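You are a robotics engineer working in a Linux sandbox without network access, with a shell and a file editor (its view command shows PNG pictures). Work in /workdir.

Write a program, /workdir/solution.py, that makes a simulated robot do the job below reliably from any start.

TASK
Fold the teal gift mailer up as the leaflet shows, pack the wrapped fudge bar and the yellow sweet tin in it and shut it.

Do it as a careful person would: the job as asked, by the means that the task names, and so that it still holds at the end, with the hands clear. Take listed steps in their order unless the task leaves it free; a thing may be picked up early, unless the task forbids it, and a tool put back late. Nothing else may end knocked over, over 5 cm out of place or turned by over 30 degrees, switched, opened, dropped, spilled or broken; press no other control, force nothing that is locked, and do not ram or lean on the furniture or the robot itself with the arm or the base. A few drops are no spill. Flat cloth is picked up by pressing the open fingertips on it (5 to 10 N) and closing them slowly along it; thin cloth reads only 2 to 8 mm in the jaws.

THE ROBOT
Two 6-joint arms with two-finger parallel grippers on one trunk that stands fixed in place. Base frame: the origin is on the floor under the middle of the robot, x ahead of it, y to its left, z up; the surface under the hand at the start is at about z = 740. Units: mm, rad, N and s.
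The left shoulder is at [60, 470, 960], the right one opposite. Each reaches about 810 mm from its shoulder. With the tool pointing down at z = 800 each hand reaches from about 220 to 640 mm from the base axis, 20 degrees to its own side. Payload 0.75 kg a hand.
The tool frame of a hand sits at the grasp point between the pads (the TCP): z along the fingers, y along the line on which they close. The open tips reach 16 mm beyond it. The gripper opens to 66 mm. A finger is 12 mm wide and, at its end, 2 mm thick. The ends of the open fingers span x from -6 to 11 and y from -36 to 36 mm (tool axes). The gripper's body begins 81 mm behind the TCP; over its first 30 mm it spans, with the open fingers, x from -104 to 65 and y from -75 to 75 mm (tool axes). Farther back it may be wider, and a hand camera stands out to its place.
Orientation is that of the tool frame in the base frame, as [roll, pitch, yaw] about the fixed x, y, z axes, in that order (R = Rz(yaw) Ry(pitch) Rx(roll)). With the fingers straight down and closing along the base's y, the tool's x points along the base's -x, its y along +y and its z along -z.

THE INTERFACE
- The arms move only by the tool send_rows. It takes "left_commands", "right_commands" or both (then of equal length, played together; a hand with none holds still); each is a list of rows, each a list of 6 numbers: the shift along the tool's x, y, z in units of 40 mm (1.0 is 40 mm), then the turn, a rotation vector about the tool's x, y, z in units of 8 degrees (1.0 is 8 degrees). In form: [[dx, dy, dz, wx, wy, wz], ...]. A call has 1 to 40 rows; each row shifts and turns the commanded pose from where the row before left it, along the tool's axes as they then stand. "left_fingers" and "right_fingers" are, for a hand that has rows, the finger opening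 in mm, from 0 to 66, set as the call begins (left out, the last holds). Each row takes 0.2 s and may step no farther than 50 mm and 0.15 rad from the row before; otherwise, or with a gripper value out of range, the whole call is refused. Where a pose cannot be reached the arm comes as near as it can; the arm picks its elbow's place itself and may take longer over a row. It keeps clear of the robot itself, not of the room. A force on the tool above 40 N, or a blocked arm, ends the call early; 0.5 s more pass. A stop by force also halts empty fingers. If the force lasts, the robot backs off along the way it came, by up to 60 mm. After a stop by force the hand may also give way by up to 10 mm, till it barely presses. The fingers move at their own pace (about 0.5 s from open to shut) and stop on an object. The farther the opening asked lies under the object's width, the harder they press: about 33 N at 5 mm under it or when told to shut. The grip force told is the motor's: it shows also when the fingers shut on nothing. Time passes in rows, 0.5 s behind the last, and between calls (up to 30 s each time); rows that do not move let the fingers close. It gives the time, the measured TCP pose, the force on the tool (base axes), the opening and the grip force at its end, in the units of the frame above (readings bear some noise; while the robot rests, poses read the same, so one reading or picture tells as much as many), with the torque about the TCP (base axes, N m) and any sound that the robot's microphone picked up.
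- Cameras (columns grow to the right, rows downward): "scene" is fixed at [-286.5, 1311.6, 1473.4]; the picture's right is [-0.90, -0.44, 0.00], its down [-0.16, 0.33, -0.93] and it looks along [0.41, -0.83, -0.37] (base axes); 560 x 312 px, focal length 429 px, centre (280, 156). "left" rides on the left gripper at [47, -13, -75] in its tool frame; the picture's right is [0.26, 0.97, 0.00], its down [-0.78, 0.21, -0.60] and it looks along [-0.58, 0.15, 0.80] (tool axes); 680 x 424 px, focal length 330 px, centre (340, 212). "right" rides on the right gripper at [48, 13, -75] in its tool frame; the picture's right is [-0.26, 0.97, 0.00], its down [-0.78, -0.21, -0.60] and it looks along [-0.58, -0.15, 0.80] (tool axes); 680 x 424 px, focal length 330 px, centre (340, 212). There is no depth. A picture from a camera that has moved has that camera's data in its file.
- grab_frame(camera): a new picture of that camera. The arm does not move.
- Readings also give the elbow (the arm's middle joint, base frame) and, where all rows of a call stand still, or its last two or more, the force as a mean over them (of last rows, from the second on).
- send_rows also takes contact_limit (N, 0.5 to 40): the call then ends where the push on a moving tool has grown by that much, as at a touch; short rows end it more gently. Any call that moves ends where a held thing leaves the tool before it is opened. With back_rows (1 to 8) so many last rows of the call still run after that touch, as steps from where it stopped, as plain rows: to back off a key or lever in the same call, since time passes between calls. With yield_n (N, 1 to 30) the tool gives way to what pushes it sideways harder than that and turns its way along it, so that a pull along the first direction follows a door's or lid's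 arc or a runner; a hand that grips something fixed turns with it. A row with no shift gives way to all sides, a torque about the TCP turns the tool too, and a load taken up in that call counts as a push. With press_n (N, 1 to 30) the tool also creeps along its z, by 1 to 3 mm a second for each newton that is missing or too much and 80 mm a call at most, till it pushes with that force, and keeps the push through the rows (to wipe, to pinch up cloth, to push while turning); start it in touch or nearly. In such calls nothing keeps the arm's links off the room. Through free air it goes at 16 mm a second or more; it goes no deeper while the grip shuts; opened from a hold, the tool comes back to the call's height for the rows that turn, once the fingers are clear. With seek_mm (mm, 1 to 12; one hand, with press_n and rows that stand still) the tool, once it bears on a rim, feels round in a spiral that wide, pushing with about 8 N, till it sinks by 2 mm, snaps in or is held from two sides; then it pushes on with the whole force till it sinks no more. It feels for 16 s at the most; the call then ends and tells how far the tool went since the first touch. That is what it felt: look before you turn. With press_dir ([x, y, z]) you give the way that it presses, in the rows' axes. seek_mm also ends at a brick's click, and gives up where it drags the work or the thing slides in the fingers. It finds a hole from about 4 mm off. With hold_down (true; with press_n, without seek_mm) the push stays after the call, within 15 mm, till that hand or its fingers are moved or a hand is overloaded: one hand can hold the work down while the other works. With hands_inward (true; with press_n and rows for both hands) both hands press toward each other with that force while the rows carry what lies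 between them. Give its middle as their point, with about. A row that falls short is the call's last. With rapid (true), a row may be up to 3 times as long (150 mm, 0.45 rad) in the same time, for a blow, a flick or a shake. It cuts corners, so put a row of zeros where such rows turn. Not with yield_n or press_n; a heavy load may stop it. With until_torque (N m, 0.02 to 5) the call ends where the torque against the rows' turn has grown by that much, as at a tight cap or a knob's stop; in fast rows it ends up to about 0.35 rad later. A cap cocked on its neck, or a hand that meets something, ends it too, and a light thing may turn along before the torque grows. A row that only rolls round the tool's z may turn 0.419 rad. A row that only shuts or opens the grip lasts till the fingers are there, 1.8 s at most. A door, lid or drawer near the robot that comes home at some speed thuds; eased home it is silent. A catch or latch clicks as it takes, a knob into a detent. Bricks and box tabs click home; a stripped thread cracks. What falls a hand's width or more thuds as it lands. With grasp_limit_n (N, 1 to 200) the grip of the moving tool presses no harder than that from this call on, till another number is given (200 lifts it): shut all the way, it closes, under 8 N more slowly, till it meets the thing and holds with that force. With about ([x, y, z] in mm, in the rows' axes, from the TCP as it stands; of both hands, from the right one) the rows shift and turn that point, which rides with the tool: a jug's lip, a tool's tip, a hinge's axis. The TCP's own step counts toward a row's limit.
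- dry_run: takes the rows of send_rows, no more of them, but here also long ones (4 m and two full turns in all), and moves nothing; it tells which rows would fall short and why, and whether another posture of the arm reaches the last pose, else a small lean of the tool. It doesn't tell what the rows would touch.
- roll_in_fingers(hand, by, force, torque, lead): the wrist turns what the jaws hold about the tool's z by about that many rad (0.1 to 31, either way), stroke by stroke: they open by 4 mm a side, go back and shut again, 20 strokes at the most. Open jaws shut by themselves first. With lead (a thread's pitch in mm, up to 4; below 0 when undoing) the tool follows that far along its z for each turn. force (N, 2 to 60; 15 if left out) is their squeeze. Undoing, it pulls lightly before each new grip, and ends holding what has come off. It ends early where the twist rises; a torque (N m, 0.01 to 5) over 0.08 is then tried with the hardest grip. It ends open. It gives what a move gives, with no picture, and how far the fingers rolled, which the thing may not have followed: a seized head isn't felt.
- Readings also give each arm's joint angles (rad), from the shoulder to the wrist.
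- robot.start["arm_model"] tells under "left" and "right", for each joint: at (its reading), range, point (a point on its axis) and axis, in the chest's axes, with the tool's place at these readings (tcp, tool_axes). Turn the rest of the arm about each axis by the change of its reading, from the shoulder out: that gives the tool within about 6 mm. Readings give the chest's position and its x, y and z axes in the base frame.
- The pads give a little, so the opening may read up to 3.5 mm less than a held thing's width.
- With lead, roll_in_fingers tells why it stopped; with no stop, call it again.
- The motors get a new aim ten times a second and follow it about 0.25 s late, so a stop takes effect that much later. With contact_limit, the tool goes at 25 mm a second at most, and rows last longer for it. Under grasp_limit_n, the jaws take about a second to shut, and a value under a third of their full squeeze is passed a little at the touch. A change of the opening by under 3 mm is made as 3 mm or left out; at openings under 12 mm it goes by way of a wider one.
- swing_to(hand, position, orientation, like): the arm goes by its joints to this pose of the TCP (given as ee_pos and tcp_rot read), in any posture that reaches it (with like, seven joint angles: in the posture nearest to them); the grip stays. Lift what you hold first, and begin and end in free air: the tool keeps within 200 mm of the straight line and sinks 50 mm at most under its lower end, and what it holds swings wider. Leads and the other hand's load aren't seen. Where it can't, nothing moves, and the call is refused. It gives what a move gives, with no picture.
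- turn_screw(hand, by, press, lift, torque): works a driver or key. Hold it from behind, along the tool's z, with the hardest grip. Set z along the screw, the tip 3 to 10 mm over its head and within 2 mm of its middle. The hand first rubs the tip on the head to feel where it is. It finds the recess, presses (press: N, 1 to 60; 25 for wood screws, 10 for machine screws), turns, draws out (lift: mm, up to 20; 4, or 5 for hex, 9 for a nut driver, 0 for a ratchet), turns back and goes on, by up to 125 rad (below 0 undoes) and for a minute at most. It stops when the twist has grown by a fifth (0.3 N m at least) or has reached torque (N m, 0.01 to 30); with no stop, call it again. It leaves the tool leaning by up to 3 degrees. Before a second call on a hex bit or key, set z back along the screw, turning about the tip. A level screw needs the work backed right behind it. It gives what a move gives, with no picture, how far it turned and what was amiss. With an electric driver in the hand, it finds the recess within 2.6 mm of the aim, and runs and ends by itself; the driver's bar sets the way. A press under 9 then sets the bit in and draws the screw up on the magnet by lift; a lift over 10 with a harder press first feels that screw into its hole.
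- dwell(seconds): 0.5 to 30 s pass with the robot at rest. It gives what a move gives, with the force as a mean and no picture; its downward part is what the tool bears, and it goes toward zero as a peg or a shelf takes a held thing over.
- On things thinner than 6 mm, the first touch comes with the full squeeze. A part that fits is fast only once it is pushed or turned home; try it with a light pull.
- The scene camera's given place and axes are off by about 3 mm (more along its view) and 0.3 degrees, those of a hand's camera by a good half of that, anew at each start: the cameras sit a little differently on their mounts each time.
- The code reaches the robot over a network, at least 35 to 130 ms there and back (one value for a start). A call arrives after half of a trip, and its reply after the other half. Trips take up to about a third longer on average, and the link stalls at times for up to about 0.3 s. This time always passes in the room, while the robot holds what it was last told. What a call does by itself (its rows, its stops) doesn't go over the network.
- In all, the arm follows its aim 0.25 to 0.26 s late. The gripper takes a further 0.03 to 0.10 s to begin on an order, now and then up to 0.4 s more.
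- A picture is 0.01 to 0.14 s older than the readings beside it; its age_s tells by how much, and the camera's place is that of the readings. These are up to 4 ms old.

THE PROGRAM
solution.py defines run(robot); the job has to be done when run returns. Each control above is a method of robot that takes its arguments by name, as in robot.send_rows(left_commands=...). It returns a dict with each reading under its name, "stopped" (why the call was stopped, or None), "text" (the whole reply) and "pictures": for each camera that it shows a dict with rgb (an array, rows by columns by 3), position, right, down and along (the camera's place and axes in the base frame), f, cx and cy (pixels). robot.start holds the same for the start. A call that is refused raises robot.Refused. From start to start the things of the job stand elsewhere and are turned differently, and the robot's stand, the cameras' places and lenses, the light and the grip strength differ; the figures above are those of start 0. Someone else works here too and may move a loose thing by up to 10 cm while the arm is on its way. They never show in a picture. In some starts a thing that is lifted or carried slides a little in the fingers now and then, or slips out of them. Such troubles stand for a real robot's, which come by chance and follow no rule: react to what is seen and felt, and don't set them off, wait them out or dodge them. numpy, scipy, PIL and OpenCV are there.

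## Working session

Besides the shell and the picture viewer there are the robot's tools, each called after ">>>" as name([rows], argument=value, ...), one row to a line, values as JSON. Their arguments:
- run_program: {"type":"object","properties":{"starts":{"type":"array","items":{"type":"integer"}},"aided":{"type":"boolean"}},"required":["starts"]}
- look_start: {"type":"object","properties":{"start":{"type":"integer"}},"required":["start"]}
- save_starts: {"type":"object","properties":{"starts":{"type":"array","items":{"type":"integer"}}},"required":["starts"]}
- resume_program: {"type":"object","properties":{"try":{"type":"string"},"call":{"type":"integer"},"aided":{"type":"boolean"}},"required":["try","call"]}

Start 0 reads:
t: 0.0
left_ee_pos: [335.0, 112.3, 1033.3]
left_tcp_rot: [3.124, -0.016, 3.136]
left_ft_force: [0.0, 0.5, 0.0]
left_torque: [-0.01, -0.05, 0.03]
left_opening: 65.9
left_grip_force: 0.0
left_joint angles: [0.915, 0.34, 0.0, 1.196, 0.002, 1.63, 0.909]
left_elbow: [154.9, 346.0, 1223.0]
right_ee_pos: [364.0, -204.5, 1033.3]
right_tcp_rot: [-3.129, -0.016, -3.135]
right_ft_force: [0.2, 0.9, -0.8]
right_torque: [0.01, -0.03, 0.01]
right_opening: 65.9
right_grip_force: 0.0
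right_joint angles: [0.717, 0.166, 0.0, 1.449, 0.002, 1.548, 0.71]
right_elbow: [140.9, -398.8, 1246.0]
chest position: [0.0, -0.0, 959.9]
chest axes: [[1.0, 0.0, 0.0], [0.0, 1.0, 0.0], [0.0, 0.0, 1.0]]
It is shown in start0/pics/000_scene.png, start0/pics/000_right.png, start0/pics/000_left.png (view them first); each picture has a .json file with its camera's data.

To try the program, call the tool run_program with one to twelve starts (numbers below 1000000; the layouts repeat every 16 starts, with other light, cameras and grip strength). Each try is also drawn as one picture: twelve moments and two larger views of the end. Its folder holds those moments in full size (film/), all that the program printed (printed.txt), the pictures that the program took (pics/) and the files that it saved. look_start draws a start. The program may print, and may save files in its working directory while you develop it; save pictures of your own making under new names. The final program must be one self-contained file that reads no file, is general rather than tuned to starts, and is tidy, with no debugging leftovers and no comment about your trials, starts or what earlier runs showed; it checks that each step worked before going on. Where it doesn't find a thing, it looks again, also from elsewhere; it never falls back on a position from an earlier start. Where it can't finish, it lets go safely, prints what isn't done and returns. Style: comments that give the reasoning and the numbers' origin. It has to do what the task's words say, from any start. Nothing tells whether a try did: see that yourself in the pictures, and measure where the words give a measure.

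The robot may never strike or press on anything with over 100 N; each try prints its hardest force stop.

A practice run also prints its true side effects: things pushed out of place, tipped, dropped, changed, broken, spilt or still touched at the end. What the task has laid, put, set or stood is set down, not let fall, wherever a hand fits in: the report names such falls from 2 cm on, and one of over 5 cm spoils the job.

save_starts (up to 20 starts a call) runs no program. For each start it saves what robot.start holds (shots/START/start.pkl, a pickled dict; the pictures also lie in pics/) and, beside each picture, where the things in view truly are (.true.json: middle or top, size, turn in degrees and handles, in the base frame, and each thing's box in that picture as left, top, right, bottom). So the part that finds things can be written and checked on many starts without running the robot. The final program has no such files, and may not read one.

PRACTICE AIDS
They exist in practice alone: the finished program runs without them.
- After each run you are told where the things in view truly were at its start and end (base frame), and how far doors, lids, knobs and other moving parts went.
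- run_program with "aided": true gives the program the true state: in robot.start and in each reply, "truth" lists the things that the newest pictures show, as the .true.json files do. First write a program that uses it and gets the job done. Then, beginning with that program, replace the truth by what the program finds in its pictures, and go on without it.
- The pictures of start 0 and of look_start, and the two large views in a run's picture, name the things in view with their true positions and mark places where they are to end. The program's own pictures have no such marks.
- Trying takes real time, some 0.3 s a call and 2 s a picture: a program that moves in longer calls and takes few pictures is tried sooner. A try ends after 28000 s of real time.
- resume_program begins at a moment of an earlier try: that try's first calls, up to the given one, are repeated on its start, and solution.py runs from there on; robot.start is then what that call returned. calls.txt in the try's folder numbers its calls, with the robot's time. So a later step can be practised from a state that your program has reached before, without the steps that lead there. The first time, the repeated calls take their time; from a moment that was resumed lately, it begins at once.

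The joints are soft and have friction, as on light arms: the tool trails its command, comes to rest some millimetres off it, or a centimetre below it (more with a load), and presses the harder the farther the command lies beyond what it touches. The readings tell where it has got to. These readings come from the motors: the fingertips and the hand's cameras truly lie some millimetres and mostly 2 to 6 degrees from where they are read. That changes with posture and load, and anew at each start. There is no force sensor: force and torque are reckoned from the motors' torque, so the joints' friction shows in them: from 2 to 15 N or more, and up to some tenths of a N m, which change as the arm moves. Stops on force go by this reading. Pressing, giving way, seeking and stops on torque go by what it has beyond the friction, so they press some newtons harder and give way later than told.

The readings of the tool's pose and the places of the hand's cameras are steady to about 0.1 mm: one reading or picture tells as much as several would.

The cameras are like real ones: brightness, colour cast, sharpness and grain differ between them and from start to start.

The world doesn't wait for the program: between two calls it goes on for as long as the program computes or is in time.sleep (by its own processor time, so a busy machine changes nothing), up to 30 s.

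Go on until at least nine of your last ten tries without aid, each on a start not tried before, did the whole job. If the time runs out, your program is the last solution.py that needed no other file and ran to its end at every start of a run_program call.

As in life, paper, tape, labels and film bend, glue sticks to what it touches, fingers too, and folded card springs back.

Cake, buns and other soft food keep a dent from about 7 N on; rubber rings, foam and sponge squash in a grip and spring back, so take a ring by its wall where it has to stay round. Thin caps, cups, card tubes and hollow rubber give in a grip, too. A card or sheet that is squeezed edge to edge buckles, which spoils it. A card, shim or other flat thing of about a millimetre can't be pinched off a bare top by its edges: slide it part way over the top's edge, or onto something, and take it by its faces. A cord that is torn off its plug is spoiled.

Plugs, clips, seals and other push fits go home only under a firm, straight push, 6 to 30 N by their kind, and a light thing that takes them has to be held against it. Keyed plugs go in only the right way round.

```bash
cd /workdir; ls -laR . | head -50; cat start0/pics/*.json; nproc; free -g; python3 -V
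```

```text
.:
total 16
drwxr-xr-x  4 agent agent 4096 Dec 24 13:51 .
drwxr-xr-x 22 root  root  4096 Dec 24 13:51 ..
drwxr-xr-x  2 agent agent 4096 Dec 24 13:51 pics
drwxr-xr-x  3 agent agent 4096 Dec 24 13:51 start0

./pics:
total 8
drwxr-xr-x 2 agent agent 4096 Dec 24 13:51 .
drwxr-xr-x 4 agent agent 4096 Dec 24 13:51 ..

./start0:
total 12
drwxr-xr-x 3 agent agent 4096 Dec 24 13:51 .
drwxr-xr-x 4 agent agent 4096 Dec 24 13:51 ..
drwxr-xr-x 2 agent agent 4096 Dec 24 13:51 pics

./start0/pics:
total 1020
drwxr-xr-x 2 agent agent   4096 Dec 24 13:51 .
drwxr-xr-x 3 agent agent   4096 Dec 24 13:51 ..
-rw-r--r-- 1 agent agent    194 Jan  1  1970 000_left.json
-rw-r--r-- 1 agent agent 361760 Jan  1  1970 000_left.png
-rw-r--r-- 1 agent agent    195 Jan  1  1970 000_right.json
-rw-r--r-- 1 agent agent 380925 Jan  1  1970 000_right.png
-rw-r--r-- 1 agent agent    197 Jan  1  1970 000_scene.json
-rw-r--r-- 1 agent agent 275425 Jan  1  1970 000_scene.png
{"position": [288.7, 99.8, 1110.1], "right": [-0.2505, 0.9679, 0.0223], "down": [0.7863, 0.1899, 0.588], "along": [0.5649, 0.1648, -0.8085], "f": 330.3, "cx": 340.0, "cy": 212.0, "age_s": 0.123}{"position": [316.9, -191.5, 1108.2], "right": [0.2502, 0.9681, -0.015], "down": [0.7865, -0.1942, 0.5862], "along": [0.5646, -0.1585, -0.81], "f": 330.3, "cx": 340.0, "cy": 212.0, "age_s": 0.12}{"position": [-286.5, 1311.6, 1473.4], "right": [-0.8971, -0.4418, 0.0], "down": [-0.1644, 0.3339, -0.9281], "along": [0.41, -0.8327, -0.3722], "f": 428.6, "cx": 280.0, "cy": 156.0, "age_s": 0.132}2
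               total        used        free      shared  buff/cache   available
Mem:               3           0           3           0           0           3
Swap:              0           0           0
Python 3.13.15
```

View /workdir/start0/pics/000_scene.png

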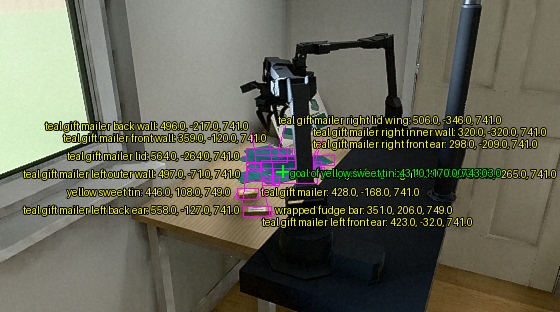

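View /workdir/start0/pics/000_right.png

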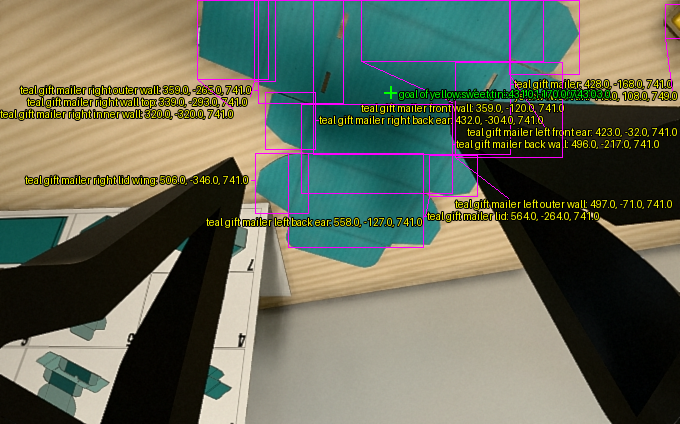

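View /workdir/start0/pics/000_left.png

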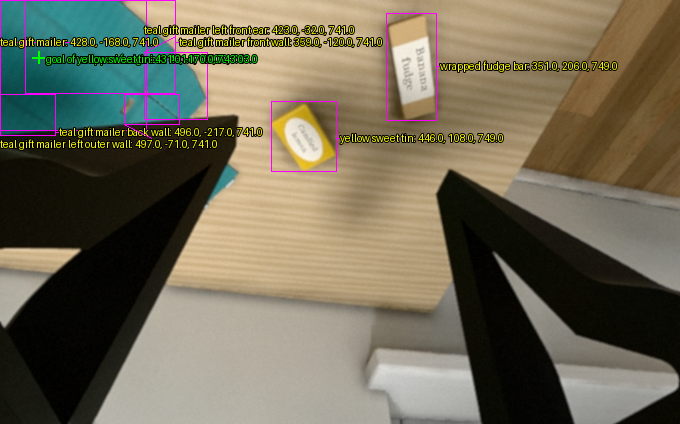

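>>> save_starts(starts=[0,1,2,3,4,5,6,7,8,9,10,11,12,13,14,15])

```text
shots/0: start.pkl, pics/000_scene.true.json, pics/000_right.true.json, pics/000_left.true.json
shots/1: start.pkl, pics/000_scene.true.json, pics/000_right.true.json, pics/000_left.true.json
shots/2: start.pkl, pics/000_scene.true.json, pics/000_right.true.json, pics/000_left.true.json
shots/3: start.pkl, pics/000_scene.true.json, pics/000_right.true.json, pics/000_left.true.json
shots/4: start.pkl, pics/000_scene.true.json, pics/000_right.true.json, pics/000_left.true.json
shots/5: start.pkl, pics/000_scene.true.json, pics/000_right.true.json, pics/000_left.true.json
shots/6: start.pkl, pics/000_scene.true.json, pics/000_right.true.json, pics/000_left.true.json
shots/7: start.pkl, pics/000_scene.true.json, pics/000_right.true.json, pics/000_left.true.json
shots/8: start.pkl, pics/000_scene.true.json, pics/000_right.true.json, pics/000_left.true.json
shots/9: start.pkl, pics/000_scene.true.json, pics/000_right.true.json, pics/000_left.true.json
shots/10: start.pkl, pics/000_scene.true.json, pics/000_right.true.json, pics/000_left.true.json
shots/11: start.pkl, pics/000_scene.true.json, pics/000_right.true.json, pics/000_left.true.json
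shots/12: start.pkl, pics/000_scene.true.json, pics/000_right.true.json, pics/000_left.true.json
shots/13: start.pkl, pics/000_scene.true.json, pics/000_right.true.json, pics/000_left.true.json
shots/14: start.pkl, pics/000_scene.true.json, pics/000_right.true.json, pics/000_left.true.json
shots/15: start.pkl, pics/000_scene.true.json, pics/000_right.true.json, pics/000_left.true.json
```

>>> look_start(start=1)

```text
t: 0.0
left_ee_pos: [367.2, 663.8, 1059.3]
left_tcp_rot: [-3.13, -0.023, -3.14]
left_ft_force: [0.2, -0.6, 0.8]
left_torque: [-0.02, 0.02, 0.02]
left_opening: 66.0
left_grip_force: 0.1
left_joint angles: [-0.562, 0.03, 0.0, 1.538, -0.002, 1.6, -0.56]
left_elbow: [117.9, 506.9, 1258.0]
right_ee_pos: [338.4, -246.1, 1072.0]
right_tcp_rot: [-3.13, -0.016, -3.14]
right_ft_force: [-0.6, 0.1, -1.1]
right_torque: [0.01, 0.02, 0.01]
right_opening: 66.0
right_grip_force: 0.0
right_joint angles: [0.677, 0.007, 0.0, 1.524, 0.0, 1.632, 0.675]
right_elbow: [108.0, -431.0, 1260.1]
chest position: [-0.1, -0.1, 959.9]
chest axes: [[1.0, 0.0, 0.0], [0.0, 1.0, 0.0], [0.0, 0.0, 1.0]]
pictures: runs/002_start1/pics/000_scene.png, runs/002_start1/pics/000_right.png, runs/002_start1/pics/000_left.png
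```

```bash
cd /workdir; ls shots/0 shots/0/pics; python3 -c "
import json
for c in ['scene','right']:
    d=json.load(open(f'shots/0/pics/000_{c}.true.json'))
    print(c, type(d))
    for x in (d if isinstance(d,list) else d.items()): print(x)
import pickle
s=pickle.load(open('shots/0/start.pkl','rb'))
for k,v in s.items():
    if k!='pictures': print(k, v)
"
```

```text
shots/0:
pics
start.pkl

shots/0/pics:
000_left.json
000_left.png
000_left.true.json
000_right.json
000_right.png
000_right.true.json
000_scene.json
000_scene.png
000_scene.true.json
scene <class 'dict'>
('time_s', 0.0)
('things', [{'name': 'teal gift mailer', 'centre': [428.0, -168.0, 741.0], 'size': [176.0, 107.0, 3.0], 'yaw': -125.0, 'tilt': 0, 'foot_top_z': [740.0, 743.0], 'box': [261, 160, 295, 177]}, {'name': 'wrapped fudge bar', 'centre': [351.0, 206.0, 749.0], 'size': [96.0, 36.0, 18.0], 'yaw': 28.0, 'tilt': 0, 'foot_top_z': [740.0, 758.0], 'box': [243, 206, 271, 216]}, {'name': 'teal gift mailer inside', 'top': [431.0, -170.0, 743.0], 'size': [132.0, 80.0], 'yaw': -125.0}, {'name': 'yellow sweet tin', 'centre': [446.0, 108.0, 749.0], 'size': [70.0, 46.0, 18.0], 'yaw': 41.0, 'tilt': 0, 'foot_top_z': [740.0, 758.0], 'box': [237, 188, 258, 199]}, {'name': 'teal gift mailer right outer wall', 'centre': [359.0, -265.0, 741.0], 'moves': 'turns', 'axis': [-0.82, 0.58, 0.0], 'pivot': [377.0, -240.0, 741.0], 'now': -0.0, 'shut_open': [90.0, 0.0], 'box': [313, 161, 321, 168]}, {'name': 'teal gift mailer right front ear', 'centre': [298.0, -209.0, 741.0], 'handles': [[290.0, -226.0, 741.0]], 'moves': 'turns', 'axis': [-0.82, 0.58, 0.0], 'pivot': [309.0, -188.0, 741.0], 'now': -0.0, 'shut_open': [90.0, 0.0], 'box': [313, 167, 324, 174]}, {'name': 'teal gift mailer front wall', 'centre': [359.0, -120.0,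 741.0], 'moves': 'turns', 'axis': [0.58, 0.82, 0.0], 'pivot': [384.0, -137.0, 741.0], 'now': 0.0, 'shut_open': [90.0, 0.0], 'box': [273, 172, 317, 183]}, {'name': 'teal gift mailer right wall top', 'centre': [339.0, -293.0, 741.0], 'moves': 'turns', 'axis': [-0.82, 0.58, 0.0], 'pivot': [341.0, -290.0, 741.0], 'now': 0.0, 'shut_open': [90.0, 0.0]}, {'name': 'teal gift mailer right back ear', 'centre': [432.0, -304.0, 741.0], 'handles': [[419.0, -317.0, 741.0]], 'moves': 'turns', 'axis': [-0.82, 0.58, 0.0], 'pivot': [448.0, -286.0, 741.0], 'now': 0.0, 'shut_open': [90.0, 0.0]}, {'name': 'teal gift mailer right inner wall', 'centre': [320.0, -320.0, 741.0], 'handles': [[307.0, -338.0, 741.0]], 'moves': 'turns', 'axis': [-0.82, 0.58, 0.0], 'pivot': [337.0, -295.0, 741.0], 'now': 0.0, 'shut_open': [90.0, 0.0], 'box': [313, 155, 334, 165]}, {'name': 'teal gift mailer back wall', 'centre': [496.0, -217.0, 741.0], 'moves': 'turns', 'axis': [-0.58, -0.82, 0.0], 'pivot': [471.0, -199.0, 741.0], 'now': -0.0, 'shut_open': [90.0, 0.0], 'box': [255, 155, 295, 168]}, {'name': 'teal gift mailer left front ear', 'centre': [423.0, -32.0, 741.0], 'handles': [[437.0, -19.0, 741.0]], 'moves': 'turns', 'axis': [0.82, -0.58, 0.0], 'pivot': [408.0, -50.0, 741.0], 'now': -0.0, 'shut_open': [90.0, 0.0], 'box': [262, 177, 279, 185]}, {'name': 'teal gift mailer left outer wall', 'centre': [497.0, -71.0, 741.0], 'moves': 'turns', 'axis': [0.82, -0.58, 0.0], 'pivot': [479.0, -96.0, 741.0], 'now': -0.0, 'shut_open': [90.0, 0.0], 'box': [247, 168, 272, 181]}, {'name': 'teal gift mailer right lid wing', 'centre': [506.0, -346.0, 741.0], 'handles': [[502.0, -369.0, 741.0]], 'moves': 'turns', 'axis': [-0.82, 0.58, 0.0], 'pivot': [518.0, -326.0, 741.0], 'now': 0.0, 'shut_open': [90.0, 0.0], 'box': [278, 148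, 292, 156]}, {'name': 'teal gift mailer lid', 'centre': [564.0, -264.0, 741.0], 'moves': 'turns', 'axis': [-0.58, -0.82, 0.0], 'pivot': [521.0, -234.0, 741.0], 'now': -0.0, 'shut_open': [90.0, 0.0], 'box': [246, 148, 287, 162]}, {'name': 'teal gift mailer left back ear', 'centre': [558.0, -127.0, 741.0], 'handles': [[565.0, -111.0, 741.0]], 'moves': 'turns', 'axis': [0.82, -0.58, 0.0], 'pivot': [546.0, -148.0, 741.0], 'now': 0.0, 'shut_open': [90.0, 0.0], 'box': [246, 163, 260, 170]}])
right <class 'dict'>
('time_s', 0.0)
('things', [{'name': 'teal gift mailer', 'centre': [428.0, -168.0, 741.0], 'size': [176.0, 107.0, 3.0], 'yaw': -125.0, 'tilt': 0, 'foot_top_z': [740.0, 743.0], 'box': [313, 0, 510, 154]}, {'name': 'wrapped fudge bar', 'centre': [351.0, 206.0, 749.0], 'size': [96.0, 36.0, 18.0], 'yaw': 28.0, 'tilt': 0, 'foot_top_z': [740.0, 758.0]}, {'name': 'teal gift mailer inside', 'top': [431.0, -170.0, 743.0], 'size': [132.0, 80.0], 'yaw': -125.0}, {'name': 'yellow sweet tin', 'centre': [446.0, 108.0, 749.0], 'size': [70.0, 46.0, 18.0], 'yaw': 41.0, 'tilt': 0, 'foot_top_z': [740.0, 758.0], 'box': [665, 4, 680, 38]}, {'name': 'teal gift mailer right outer wall', 'centre': [359.0, -265.0, 741.0], 'moves': 'turns', 'axis': [-0.82, 0.58, 0.0], 'pivot': [377.0, -240.0, 741.0], 'now': -0.0, 'shut_open': [90.0, 0.0], 'box': [258, 0, 343, 103]}, {'name': 'teal gift mailer right front ear', 'centre': [298.0, -209.0, 741.0], 'handles': [[290.0, -226.0, 741.0]], 'moves': 'turns', 'axis': [-0.82, 0.58, 0.0], 'pivot': [309.0, -188.0, 741.0], 'now': -0.0, 'shut_open': [90.0, 0.0]}, {'name': 'teal gift mailer front wall', 'centre': [359.0, -120.0, 741.0], 'moves': 'turns', 'axis': [0.58, 0.82, 0.0], 'pivot': [384.0, -137.0, 741.0], 'now': 0.0, 'shut_open': [90.0, 0.0], 'box': [361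, 0, 543, 61]}, {'name': 'teal gift mailer right wall top', 'centre': [339.0, -293.0, 741.0], 'moves': 'turns', 'axis': [-0.82, 0.58, 0.0], 'pivot': [341.0, -290.0, 741.0], 'now': 0.0, 'shut_open': [90.0, 0.0], 'box': [254, 0, 275, 81]}, {'name': 'teal gift mailer right back ear', 'centre': [432.0, -304.0, 741.0], 'handles': [[419.0, -317.0, 741.0]], 'moves': 'turns', 'axis': [-0.82, 0.58, 0.0], 'pivot': [448.0, -286.0, 741.0], 'now': 0.0, 'shut_open': [90.0, 0.0], 'box': [265, 92, 315, 149]}, {'name': 'teal gift mailer right inner wall', 'centre': [320.0, -320.0, 741.0], 'handles': [[307.0, -338.0, 741.0]], 'moves': 'turns', 'axis': [-0.82, 0.58, 0.0], 'pivot': [337.0, -295.0, 741.0], 'now': 0.0, 'shut_open': [90.0, 0.0], 'box': [197, 0, 268, 79]}, {'name': 'teal gift mailer back wall', 'centre': [496.0, -217.0, 741.0], 'moves': 'turns', 'axis': [-0.58, -0.82, 0.0], 'pivot': [471.0, -199.0, 741.0], 'now': -0.0, 'shut_open': [90.0, 0.0], 'box': [301, 104, 452, 193]}, {'name': 'teal gift mailer left front ear', 'centre': [423.0, -32.0, 741.0], 'handles': [[437.0, -19.0, 741.0]], 'moves': 'turns', 'axis': [0.82, -0.58, 0.0], 'pivot': [408.0, -50.0, 741.0], 'now': -0.0, 'shut_open': [90.0, 0.0], 'box': [509, 0, 579, 74]}, {'name': 'teal gift mailer left outer wall', 'centre': [497.0, -71.0, 741.0], 'moves': 'turns', 'axis': [0.82, -0.58, 0.0], 'pivot': [479.0, -96.0, 741.0], 'now': -0.0, 'shut_open': [90.0, 0.0], 'box': [455, 62, 562, 157]}, {'name': 'teal gift mailer right lid wing', 'centre': [506.0, -346.0, 741.0], 'handles': [[502.0, -369.0, 741.0]], 'moves': 'turns', 'axis': [-0.82, 0.58, 0.0], 'pivot': [518.0, -326.0, 741.0], 'now': 0.0, 'shut_open': [90.0, 0.0], 'box': [255, 153, 308, 213]}, {'name': 'teal gift mailer lid', 'centre': [564.0, -264.0, 741.0], 'moves':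 'turns', 'axis': [-0.58, -0.82, 0.0], 'pivot': [521.0, -234.0, 741.0], 'now': -0.0, 'shut_open': [90.0, 0.0], 'box': [288, 153, 423, 247]}, {'name': 'teal gift mailer left back ear', 'centre': [558.0, -127.0, 741.0], 'handles': [[565.0, -111.0, 741.0]], 'moves': 'turns', 'axis': [0.82, -0.58, 0.0], 'pivot': [546.0, -148.0, 741.0], 'now': 0.0, 'shut_open': [90.0, 0.0], 'box': [429, 155, 477, 196]}])
stopped None
text t: 0.0
left_ee_pos: [335.0, 112.3, 1033.3]
left_tcp_rot: [3.124, -0.016, 3.136]
left_ft_force: [0.0, 0.5, 0.0]
left_torque: [-0.01, -0.05, 0.03]
left_opening: 65.9
left_grip_force: 0.0
left_joint angles: [0.915, 0.34, 0.0, 1.196, 0.002, 1.63, 0.909]
left_elbow: [154.9, 346.0, 1223.0]
right_ee_pos: [364.0, -204.5, 1033.3]
right_tcp_rot: [-3.129, -0.016, -3.135]
right_ft_force: [0.2, 0.9, -0.8]
right_torque: [0.01, -0.03, 0.01]
right_opening: 65.9
right_grip_force: 0.0
right_joint angles: [0.717, 0.166, 0.0, 1.449, 0.002, 1.548, 0.71]
right_elbow: [140.9, -398.8, 1246.0]
chest position: [0.0, -0.0, 959.9]
chest axes: [[1.0, 0.0, 0.0], [0.0, 1.0, 0.0], [0.0, 0.0, 1.0]]
t 0.0
left_ee_pos [335.0, 112.3, 1033.3]
left_tcp_rot [3.124, -0.016, 3.136]
left_ft_force [0.0, 0.5, 0.0]
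left_torque [-0.01, -0.05, 0.03]
left_opening 65.9
left_grip_force 0.0
left_joint angles [0.915, 0.34, 0.0, 1.196, 0.002, 1.63, 0.909]
left_elbow [154.9, 346.0, 1223.0]
right_ee_pos [364.0, -204.5, 1033.3]
right_tcp_rot [-3.129, -0.016, -3.135]
right_ft_force [0.2, 0.9, -0.8]
right_torque [0.01, -0.03, 0.01]
right_opening 65.9
right_grip_force 0.0
right_joint angles [0.717, 0.166, 0.0, 1.449, 0.002, 1.548, 0.71]
right_elbow [140.9, -398.8, 1246.0]
chest position [0.0, -0.0, 959.9]
chest axes [[1.0, 0.0, 0.0], [0.0, 1.0, 0.0], [0.0, 0.0, 1.0]]
arm_model {'left': {'at': [0.91473, 0.34069, 0.0, 1.1959, 0.00209, 1.62979, 0.90897], 'range': [[-3.05433, 3.05433], [-1.81514, 1.22173], [0.0, 0.0], [0.03491, 3.10669], [-3.05433, 3.05433], [-1.8326, 2.19911], [-3.05433, 3.05433]], 'point': [[60.0, 470.0, -48.0], [60.0, 470.0, 0.0], [60.0, 470.0, 0.0], [155.4, 346.1, 262.9], [277.3, 187.7, 269.7], [338.2, 108.5, 273.2], [336.5, 110.4, 168.4]], 'axis': [[0.0, 0.0, -1.0], [0.7924, 0.61, 0.0], [0.0, 0.0, 0.0], [0.7924, 0.61, 0.0], [-0.6096, 0.792, -0.0343], [0.7925, 0.6099, -0.002], [0.0167, -0.0183, 0.9997]], 'slides': [False, False, False, False, False, False, False], 'tcp': [335.0, 112.2, 73.5], 'tool_axes': [[-0.9999, 0.0049, 0.016], [0.0052, 0.9998, 0.0183], [-0.0159, 0.0183, -0.9997]]}, 'right': {'at': [0.71716, 0.16528, 0.0, 1.44932, 0.00209, 1.54758, 0.71], 'range': [[-3.05433, 3.05433], [-1.81514, 1.22173], [0.0, 0.0], [0.03491, 3.10669], [-3.05433, 3.05433], [-1.8326, 2.19911], [-3.05433, 3.05433]], 'point': [[60.0, -470.0, -48.1], [60.0, -470.0, 0.0], [60.0, -470.0, 0.0], [141.5, -399.0, 286.1], [292.1, -267.7, 277.4], [367.4, -202.0, 273.0], [365.6, -203.3, 168.3]], 'axis': [[0.0, 0.0, 1.0], [-0.6572, 0.7537, 0.0], [0.0, 0.0, 0.0], [-0.6572, 0.7537, 0.0], [0.753, 0.6566, -0.0438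], [-0.6571, 0.7538, 0.0021], [-0.0169, -0.0119, -0.9998]], 'slides': [False, False, False, False, False, False, False], 'tcp': [364.1, -204.4, 73.3], 'tool_axes': [[-0.9999, -0.0061, 0.0162], [-0.0063, 0.9999, -0.0118], [-0.0161, -0.0119, -0.9998]]}}
```

View /workdir/runs/002_start1/pics/000_scene.png

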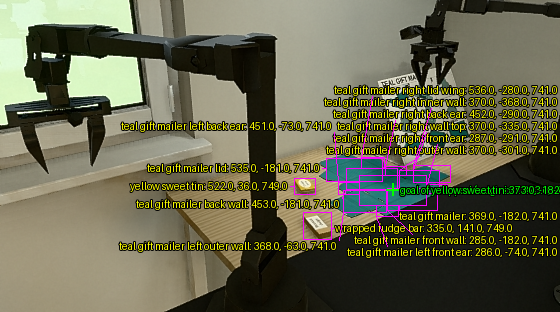

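```bash
cd /workdir; mkdir -p tools v; cat > tools/tab.py <<'E'
import json,pickle,numpy as np
for s in range(16):
    T={}
    for c in ['scene','right','left']:
        for t in json.load(open(f'shots/{s}/pics/000_{c}.true.json'))['things']: T[t['name']]=t
    st=pickle.load(open(f'shots/{s}/start.pkl','rb'))
    print('---',s, st['left_ee_pos'], st['right_ee_pos'], st['chest position'], st['arm_model']['left']['point'][1], st['pictures']['scene']['position'], st['pictures']['left']['f'], st['pictures']['left']['rgb'].shape)
    for n,t in T.items():
        if 'size' in t: print('   ',n,t.get('centre',t.get('top')),t['size'],t['yaw'])
    print('   ',[n.split('mailer ')[-1] for n,t in T.items() if 'size' not in t])
E
python3 tools/tab.py
python3 - <<'E'
from PIL import Image
for c in ['scene','right','left']:
    ims=[Image.open(f'/workdir/shots/{s}/pics/000_{c}.png') for s in range(16)]
    w,h=ims[0].size
    for k in range(2):
        M=Image.new('RGB',(w*3,h*3))
        for i,im in enumerate(ims[k*8:k*8+8]): M.paste(im,((i%3)*w,(i//3)*h))
        M.save(f'/workdir/v/m_{c}{k}.png')
E
```

```text
--- 0 [335.0, 112.3, 1033.3] [364.0, -204.5, 1033.3] [0.0, -0.0, 959.9] [60.0, 470.0, 0.0] [-286.5 1311.6 1473.4] 330.3 (424, 680, 3)
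    teal gift mailer [428.0, -168.0, 741.0] [176.0, 107.0, 3.0] -125.0
    wrapped fudge bar [351.0, 206.0, 749.0] [96.0, 36.0, 18.0] 28.0
    teal gift mailer inside [431.0, -170.0, 743.0] [132.0, 80.0] -125.0
    yellow sweet tin [446.0, 108.0, 749.0] [70.0, 46.0, 18.0] 41.0
    ['right outer wall', 'right front ear', 'front wall', 'right wall top', 'right back ear', 'right inner wall', 'back wall', 'left front ear', 'left outer wall', 'right lid wing', 'lid', 'left back ear']
--- 1 [367.2, 663.8, 1059.3] [338.4, -246.1, 1072.0] [-0.1, -0.1, 959.9] [60.0, 470.0, 0.0] [-375.   744.7 1364.6] 330.3 (424, 680, 3)
    teal gift mailer [369.0, -182.0, 741.0] [176.0, 107.0, 3.0] -90.0
    wrapped fudge bar [335.0, 141.0, 749.0] [96.0, 36.0, 18.0] -12.0
    teal gift mailer inside [373.0, -182.0, 743.0] [132.0, 80.0] -90.0
    yellow sweet tin [522.0, 36.0, 749.0] [70.0, 46.0, 18.0] -20.0
    ['right outer wall', 'right front ear', 'front wall', 'right wall top', 'right back ear', 'right inner wall', 'back wall', 'left front ear', 'left outer wall', 'right lid wing', 'left back ear', 'lid']
--- 2 [339.5, 96.2, 967.5] [353.3, -223.6, 1059.2] [-0.0, -0.0, 960.0] [60.0, 470.0, 0.0] [-370.5  459.9 1761.9] 330.3 (424, 680, 3)
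    teal gift mailer [305.0, -172.0, 741.0] [176.0, 107.0, 3.0] -62.0
    wrapped fudge bar [311.0, 168.0, 749.0] [96.0, 36.0, 18.0] -29.0
    teal gift mailer inside [309.0, -170.0, 743.0] [132.0, 80.0] -62.0
    yellow sweet tin [553.0, 108.0, 749.0] [70.0, 46.0, 18.0] 19.0
    ['left lid wing', 'left back ear', 'left inner wall', 'left wall top', 'left outer wall', 'lid', 'right outer wall', 'right back ear', 'right wall top', 'back wall', 'tuck flap', 'right front ear']
--- 3 [397.1, 125.5, 966.4] [369.5, -194.6, 1017.7] [0.1, -0.2, 960.0] [60.0, 470.0, 0.0] [-336.   604.7 1541.9] 330.3 (424, 680, 3)
    teal gift mailer [379.0, -180.0, 741.0] [176.0, 107.0, 3.0] -81.0
    wrapped fudge bar [359.0, 131.0, 749.0] [96.0, 36.0, 18.0] -33.0
    teal gift mailer inside [382.0, -179.0, 743.0] [132.0, 80.0] -81.0
    yellow sweet tin [540.0, 78.0, 749.0] [70.0, 46.0, 18.0] 23.0
    ['left inner wall', 'left wall top', 'front wall', 'back wall', 'left outer wall', 'left back ear', 'right outer wall', 'right front ear', 'right back ear', 'left front ear', 'right wall top', 'left lid wing']
--- 4 [398.1, 124.4, 966.2] [467.8, -307.1, 974.0] [-0.1, 0.2, 959.9] [60.0, 470.0, 0.0] [-149.8  238.4 1622.7] 330.3 (424, 680, 3)
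    teal gift mailer [272.0, -151.0, 741.0] [176.0, 107.0, 3.0] -93.0
    wrapped fudge bar [307.0, 142.0, 749.0] [96.0, 36.0, 18.0] 5.0
    teal gift mailer inside [276.0, -151.0, 743.0] [132.0, 80.0] -93.0
    yellow sweet tin [496.0, 116.0, 749.0] [70.0, 46.0, 18.0] 43.0
    ['right lid wing', 'right back ear', 'left inner wall', 'lid', 'tuck flap', 'left wall top', 'left back ear', 'left lid wing', 'left outer wall', 'back wall', 'right wall top', 'right outer wall']
--- 5 [343.9, 78.7, 1001.2] [372.8, -187.2, 977.0] [0.1, -0.1, 960.0] [60.0, 470.0, 0.0] [  37.7 -187.  1866.1] 330.3 (424, 680, 3)
    teal gift mailer [304.0, -176.0, 741.0] [176.0, 107.0, 3.0] -82.0
    wrapped fudge bar [360.0, 157.0, 749.0] [96.0, 36.0, 18.0] -10.0
    teal gift mailer inside [308.0, -176.0, 743.0] [132.0, 80.0] -82.0
    yellow sweet tin [486.0, 172.0, 749.0] [70.0, 46.0, 18.0] 43.0
    ['back wall', 'right back ear', 'lid', 'right outer wall', 'left back ear', 'right lid wing', 'left inner wall', 'right wall top', 'front wall', 'left outer wall', 'left lid wing', 'left wall top']
--- 6 [347.0, 67.1, 1003.4] [342.4, -239.8, 1025.6] [-0.0, -0.0, 960.0] [60.0, 470.0, 0.0] [-179.   434.1 1372.9] 330.3 (424, 680, 3)
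    teal gift mailer [368.0, -170.0, 741.0] [176.0, 107.0, 3.0] -88.0
    wrapped fudge bar [337.0, 178.0, 749.0] [96.0, 36.0, 18.0] -28.0
    teal gift mailer inside [372.0, -170.0, 743.0] [132.0, 80.0] -88.0
    yellow sweet tin [469.0, 84.0, 749.0] [70.0, 46.0, 18.0] 2.0
    ['left inner wall', 'left wall top', 'left outer wall', 'right outer wall', 'right front ear', 'front wall', 'right wall top', 'left front ear', 'left back ear', 'right inner wall', 'right back ear', 'back wall']
--- 7 [343.3, 82.8, 1026.0] [314.0, -162.8, 1064.9] [-0.1, -0.0, 960.0] [60.0, 470.0, 0.0] [ -83.7  329.8 1577.1] 330.3 (424, 680, 3)
    teal gift mailer [349.0, -185.0, 741.0] [176.0, 107.0, 3.0] -93.0
    wrapped fudge bar [279.0, 118.0, 749.0] [96.0, 36.0, 18.0] 13.0
    teal gift mailer inside [353.0, -185.0, 743.0] [132.0, 80.0] -93.0
    yellow sweet tin [489.0, 167.0, 749.0] [70.0, 46.0, 18.0] 29.0
    ['left inner wall', 'left wall top', 'left outer wall', 'front wall', 'left front ear', 'left back ear', 'back wall', 'right front ear', 'right outer wall', 'right back ear', 'right wall top', 'left lid wing']
--- 8 [330.2, 125.8, 995.6] [318.4, -152.7, 1036.1] [-0.1, -0.2, 960.1] [60.0, 470.0, 0.0] [-381.6  393.  1146.6] 330.3 (424, 680, 3)
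    teal gift mailer [327.0, -101.0, 741.0] [176.0, 107.0, 3.0] -84.0
    wrapped fudge bar [305.0, 221.0, 749.0] [96.0, 36.0, 18.0] -18.0
    teal gift mailer inside [331.0, -100.0, 743.0] [132.0, 80.0] -84.0
    yellow sweet tin [497.0, 180.0, 749.0] [70.0, 46.0, 18.0] -5.0
    ['left inner wall', 'left wall top', 'left outer wall', 'left back ear', 'right outer wall', 'right front ear', 'front wall', 'right wall top', 'right back ear', 'back wall', 'left lid wing', 'right inner wall']
--- 9 [314.6, 163.1, 1059.9] [377.7, -176.2, 964.7] [-0.1, 0.2, 960.1] [60.0, 470.0, 0.0] [ 101.7 -153.3 1854. ] 330.3 (424, 680, 3)
    teal gift mailer [316.0, -120.0, 741.0] [176.0, 107.0, 3.0] -73.0
    wrapped fudge bar [336.0, 177.0, 749.0] [96.0, 36.0, 18.0] 16.0
    teal gift mailer inside [320.0, -119.0, 743.0] [132.0, 80.0] -73.0
    yellow sweet tin [525.0, 184.0, 749.0] [70.0, 46.0, 18.0] 1.0
    ['right back ear', 'right outer wall', 'back wall', 'right wall top', 'right inner wall', 'right lid wing', 'right front ear', 'lid', 'front wall', 'left back ear', 'left outer wall', 'left lid wing']
--- 10 [392.7, 224.5, 1026.8] [315.6, -158.6, 1032.1] [0.1, 0.1, 960.0] [60.0, 470.0, 0.0] [ -15.2 -465.3 1857.7] 330.3 (424, 680, 3)
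    teal gift mailer [269.0, -87.0, 741.0] [176.0, 107.0, 3.0] -93.0
    wrapped fudge bar [333.0, 211.0, 749.0] [96.0, 36.0, 18.0] 22.0
    teal gift mailer inside [273.0, -87.0, 743.0] [132.0, 80.0] -93.0
    yellow sweet tin [429.0, 111.0, 749.0] [70.0, 46.0, 18.0] 6.0
    ['right back ear', 'right outer wall', 'back wall', 'right wall top', 'right lid wing', 'right inner wall', 'lid', 'right front ear', 'front wall', 'left inner wall', 'left back ear', 'left outer wall']
--- 11 [339.4, 98.0, 1031.0] [314.7, -161.6, 1040.7] [-0.1, 0.2, 960.2] [60.0, 470.0, 0.0] [ -39.2 -355.8 1800.4] 330.3 (424, 680, 3)
    teal gift mailer [287.0, -144.0, 741.0] [176.0, 107.0, 3.0] -103.0
    wrapped fudge bar [329.0, 167.0, 749.0] [96.0, 36.0, 18.0] 12.0
    teal gift mailer inside [291.0, -145.0, 743.0] [132.0, 80.0] -103.0
    yellow sweet tin [569.0, 105.0, 749.0] [70.0, 46.0, 18.0] -5.0
    ['left inner wall', 'left wall top', 'back wall', 'left outer wall', 'right outer wall', 'front wall', 'right back ear', 'left back ear', 'left front ear', 'lid', 'right wall top', 'right front ear']
--- 12 [337.0, 105.0, 1017.7] [379.5, -288.9, 1031.8] [0.2, 0.0, 960.0] [60.0, 470.0, 0.0] [  -6.8 -271.8 1829.9] 330.3 (424, 680, 3)
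    teal gift mailer [349.0, -175.0, 741.0] [176.0, 107.0, 3.0] -76.0
    wrapped fudge bar [269.0, 102.0, 749.0] [96.0, 36.0, 18.0] 1.0
    teal gift mailer inside [352.0, -174.0, 743.0] [132.0, 80.0] -76.0
    yellow sweet tin [557.0, 113.0, 749.0] [70.0, 46.0, 18.0] -1.0
    ['right outer wall', 'right wall top', 'left inner wall', 'right inner wall', 'right back ear', 'right front ear', 'left wall top', 'left outer wall', 'left back ear', 'back wall', 'front wall', 'right lid wing']
--- 13 [328.5, 129.8, 1010.6] [374.7, -268.6, 1064.3] [0.2, 0.2, 960.2] [60.0, 470.0, 0.0] [-124.4  351.5 1488.2] 330.3 (424, 680, 3)
    teal gift mailer [327.0, -157.0, 741.0] [176.0, 107.0, 3.0] -77.0
    wrapped fudge bar [303.0, 149.0, 749.0] [96.0, 36.0, 18.0] 3.0
    teal gift mailer inside [331.0, -156.0, 743.0] [132.0, 80.0] -77.0
    yellow sweet tin [497.0, 104.0, 749.0] [70.0, 46.0, 18.0] 19.0
    ['left inner wall', 'left wall top', 'left back ear', 'left outer wall', 'right outer wall', 'right wall top', 'right back ear', 'right inner wall', 'left lid wing', 'right front ear', 'back wall', 'left front ear']
--- 14 [334.1, 116.0, 991.2] [396.2, -233.0, 971.6] [0.1, 0.1, 959.9] [60.0, 470.0, 0.0] [-164.4  427.7 1411.9] 330.3 (424, 680, 3)
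    teal gift mailer [359.0, -160.0, 741.0] [176.0, 107.0, 3.0] -118.0
    wrapped fudge bar [295.0, 117.0, 749.0] [96.0, 36.0, 18.0] 13.0
    teal gift mailer inside [362.0, -162.0, 743.0] [132.0, 80.0] -118.0
    yellow sweet tin [490.0, 188.0, 749.0] [70.0, 46.0, 18.0] -11.0
    ['back wall', 'right back ear', 'right outer wall', 'lid', 'right lid wing', 'right wall top', 'right inner wall', 'left back ear', 'front wall', 'right front ear', 'left front ear', 'left lid wing']
--- 15 [337.0, 105.5, 1020.1] [384.4, -226.2, 1031.7] [0.0, 0.2, 960.0] [60.0, 470.0, 0.0] [ -59.5 1060.2 1193.3] 330.3 (424, 680, 3)
    teal gift mailer [388.0, -135.0, 741.0] [176.0, 107.0, 3.0] -111.0
    wrapped fudge bar [275.0, 212.0, 749.0] [96.0, 36.0, 18.0] -3.0
    teal gift mailer inside [391.0, -137.0, 743.0] [132.0, 80.0] -111.0
    yellow sweet tin [561.0, 72.0, 749.0] [70.0, 46.0, 18.0] -17.0
    ['right outer wall', 'right back ear', 'right wall top', 'left front ear', 'back wall', 'right inner wall', 'left inner wall', 'left wall top', 'right lid wing', 'front wall', 'left outer wall', 'lid']
```

View /workdir/v/m_scene0.png

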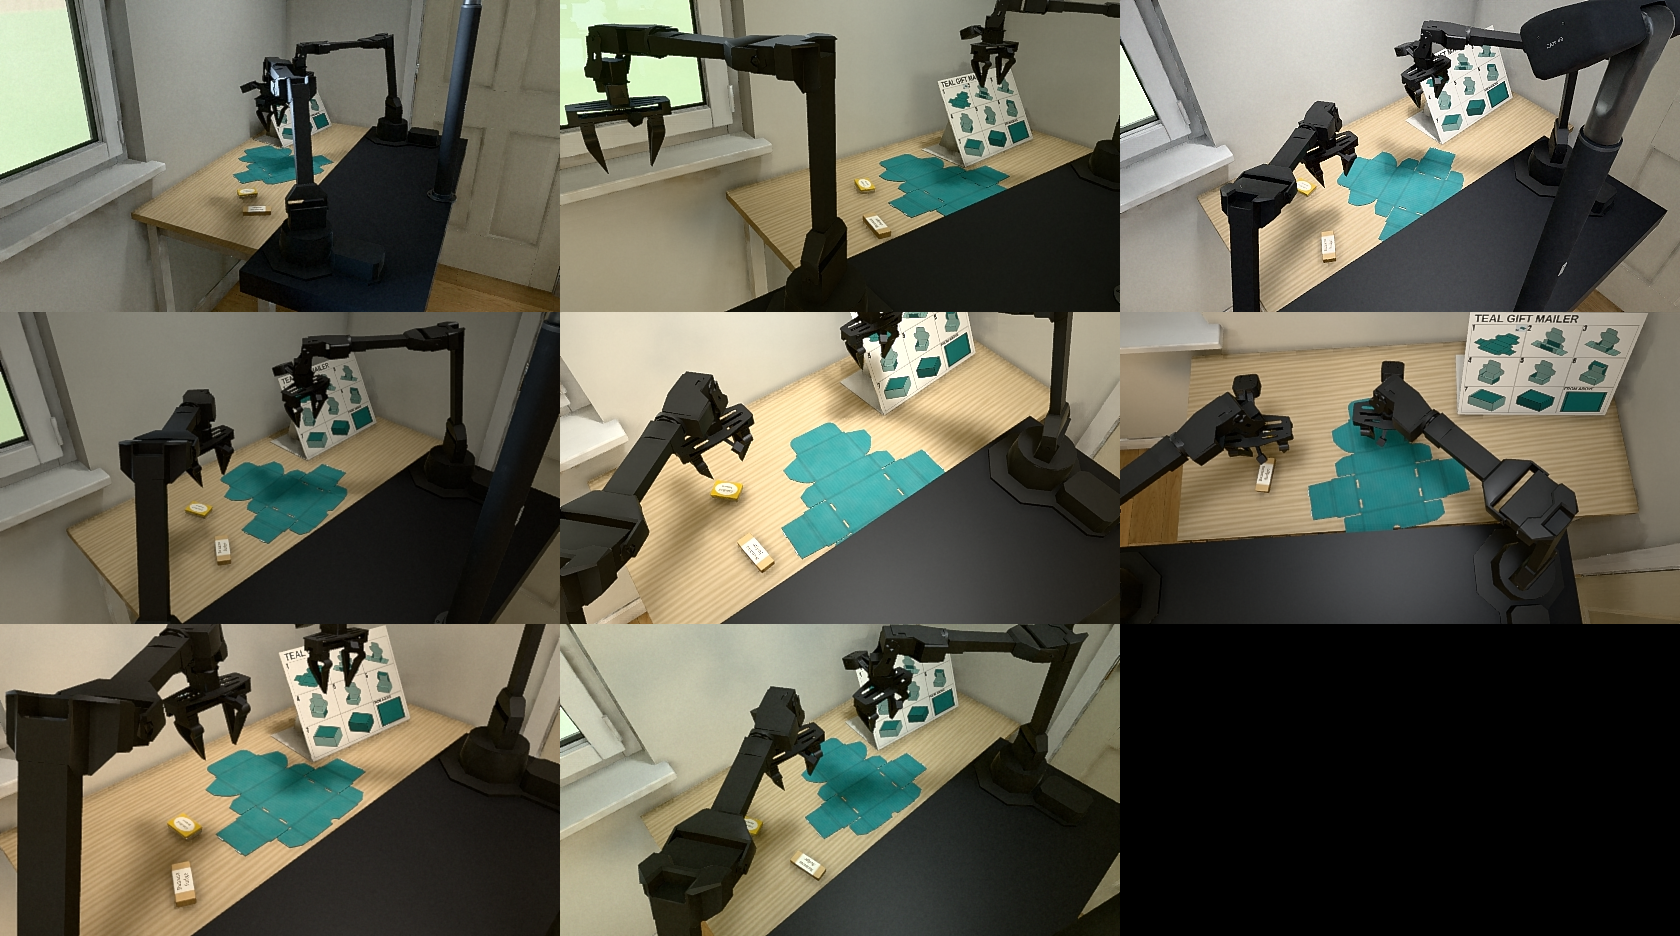

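View /workdir/v/m_right0.png

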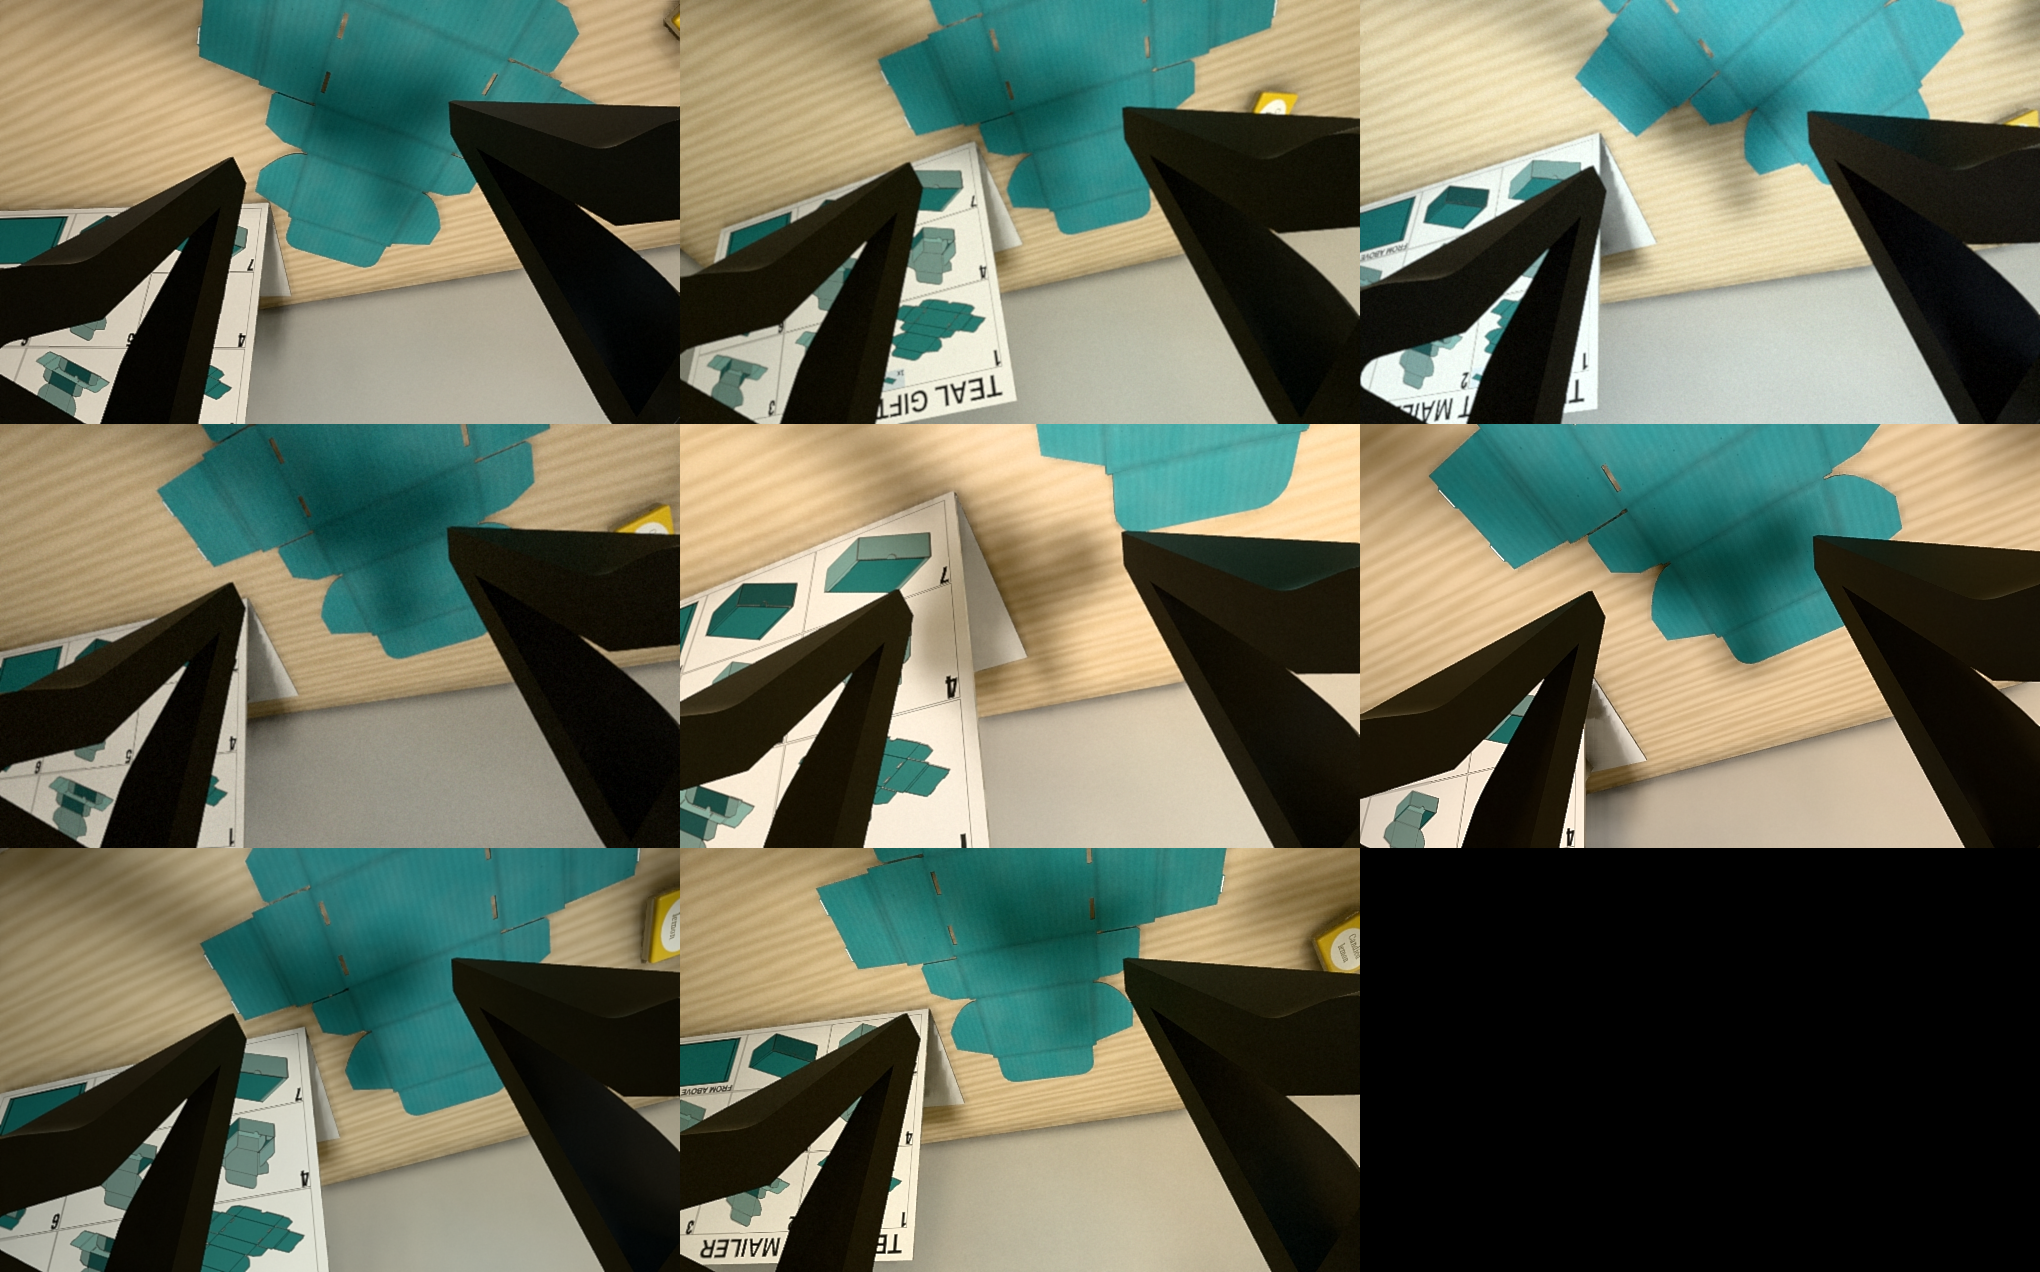

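```bash
cd /workdir; python3 - <<'E'
import pickle,numpy as np
from PIL import Image
s=pickle.load(open('shots/5/start.pkl','rb'))
p=s['pictures']['scene']
print({k:(v if k!='rgb' else v.shape) for k,v in p.items()})
def bp(p,u,v,z=740):
    d=np.array(p['along'])+np.array(p['right'])*(u-p['cx'])/p['f']+np.array(p['down'])*(v-p['cy'])/p['f']
    o=np.array(p['position']); return o+d*(z-o[2])/d[2]
for uv in [(338,103),(490,103),(336,44),(57,219),(517,200),(72,47),(330,28)]: print(uv,bp(p,*uv))
Image.fromarray(p['rgb']).resize((1680,936),Image.LANCZOS).save('v/a.png')
E
```

```text
{'position': array([  37.7, -187. , 1866.1]), 'right': array([-0.0608, -0.9981,  0.    ]), 'down': array([-0.961 ,  0.0585, -0.2701]), 'along': array([ 0.2696, -0.0164, -0.9628]), 'f': 424.5, 'cx': 280.0, 'cy': 156.0, 'age_s': 0.045, 'rgb': (312, 560, 3)}
(338, 103) [ 499.83085258 -381.02170323  740.        ]
(490, 103) [ 473.44357429 -814.19838833  740.        ]
(336, 44) [ 688.35972984 -393.52171986  740.        ]
(57, 219) [216.14242059 393.07819134 740.        ]
(517, 200) [ 192.32472452 -832.08852679  740.        ]
(72, 47) [726.06787224 389.80499987 740.        ]
(330, 28) [ 743.25318288 -380.69956118  740.        ]
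```

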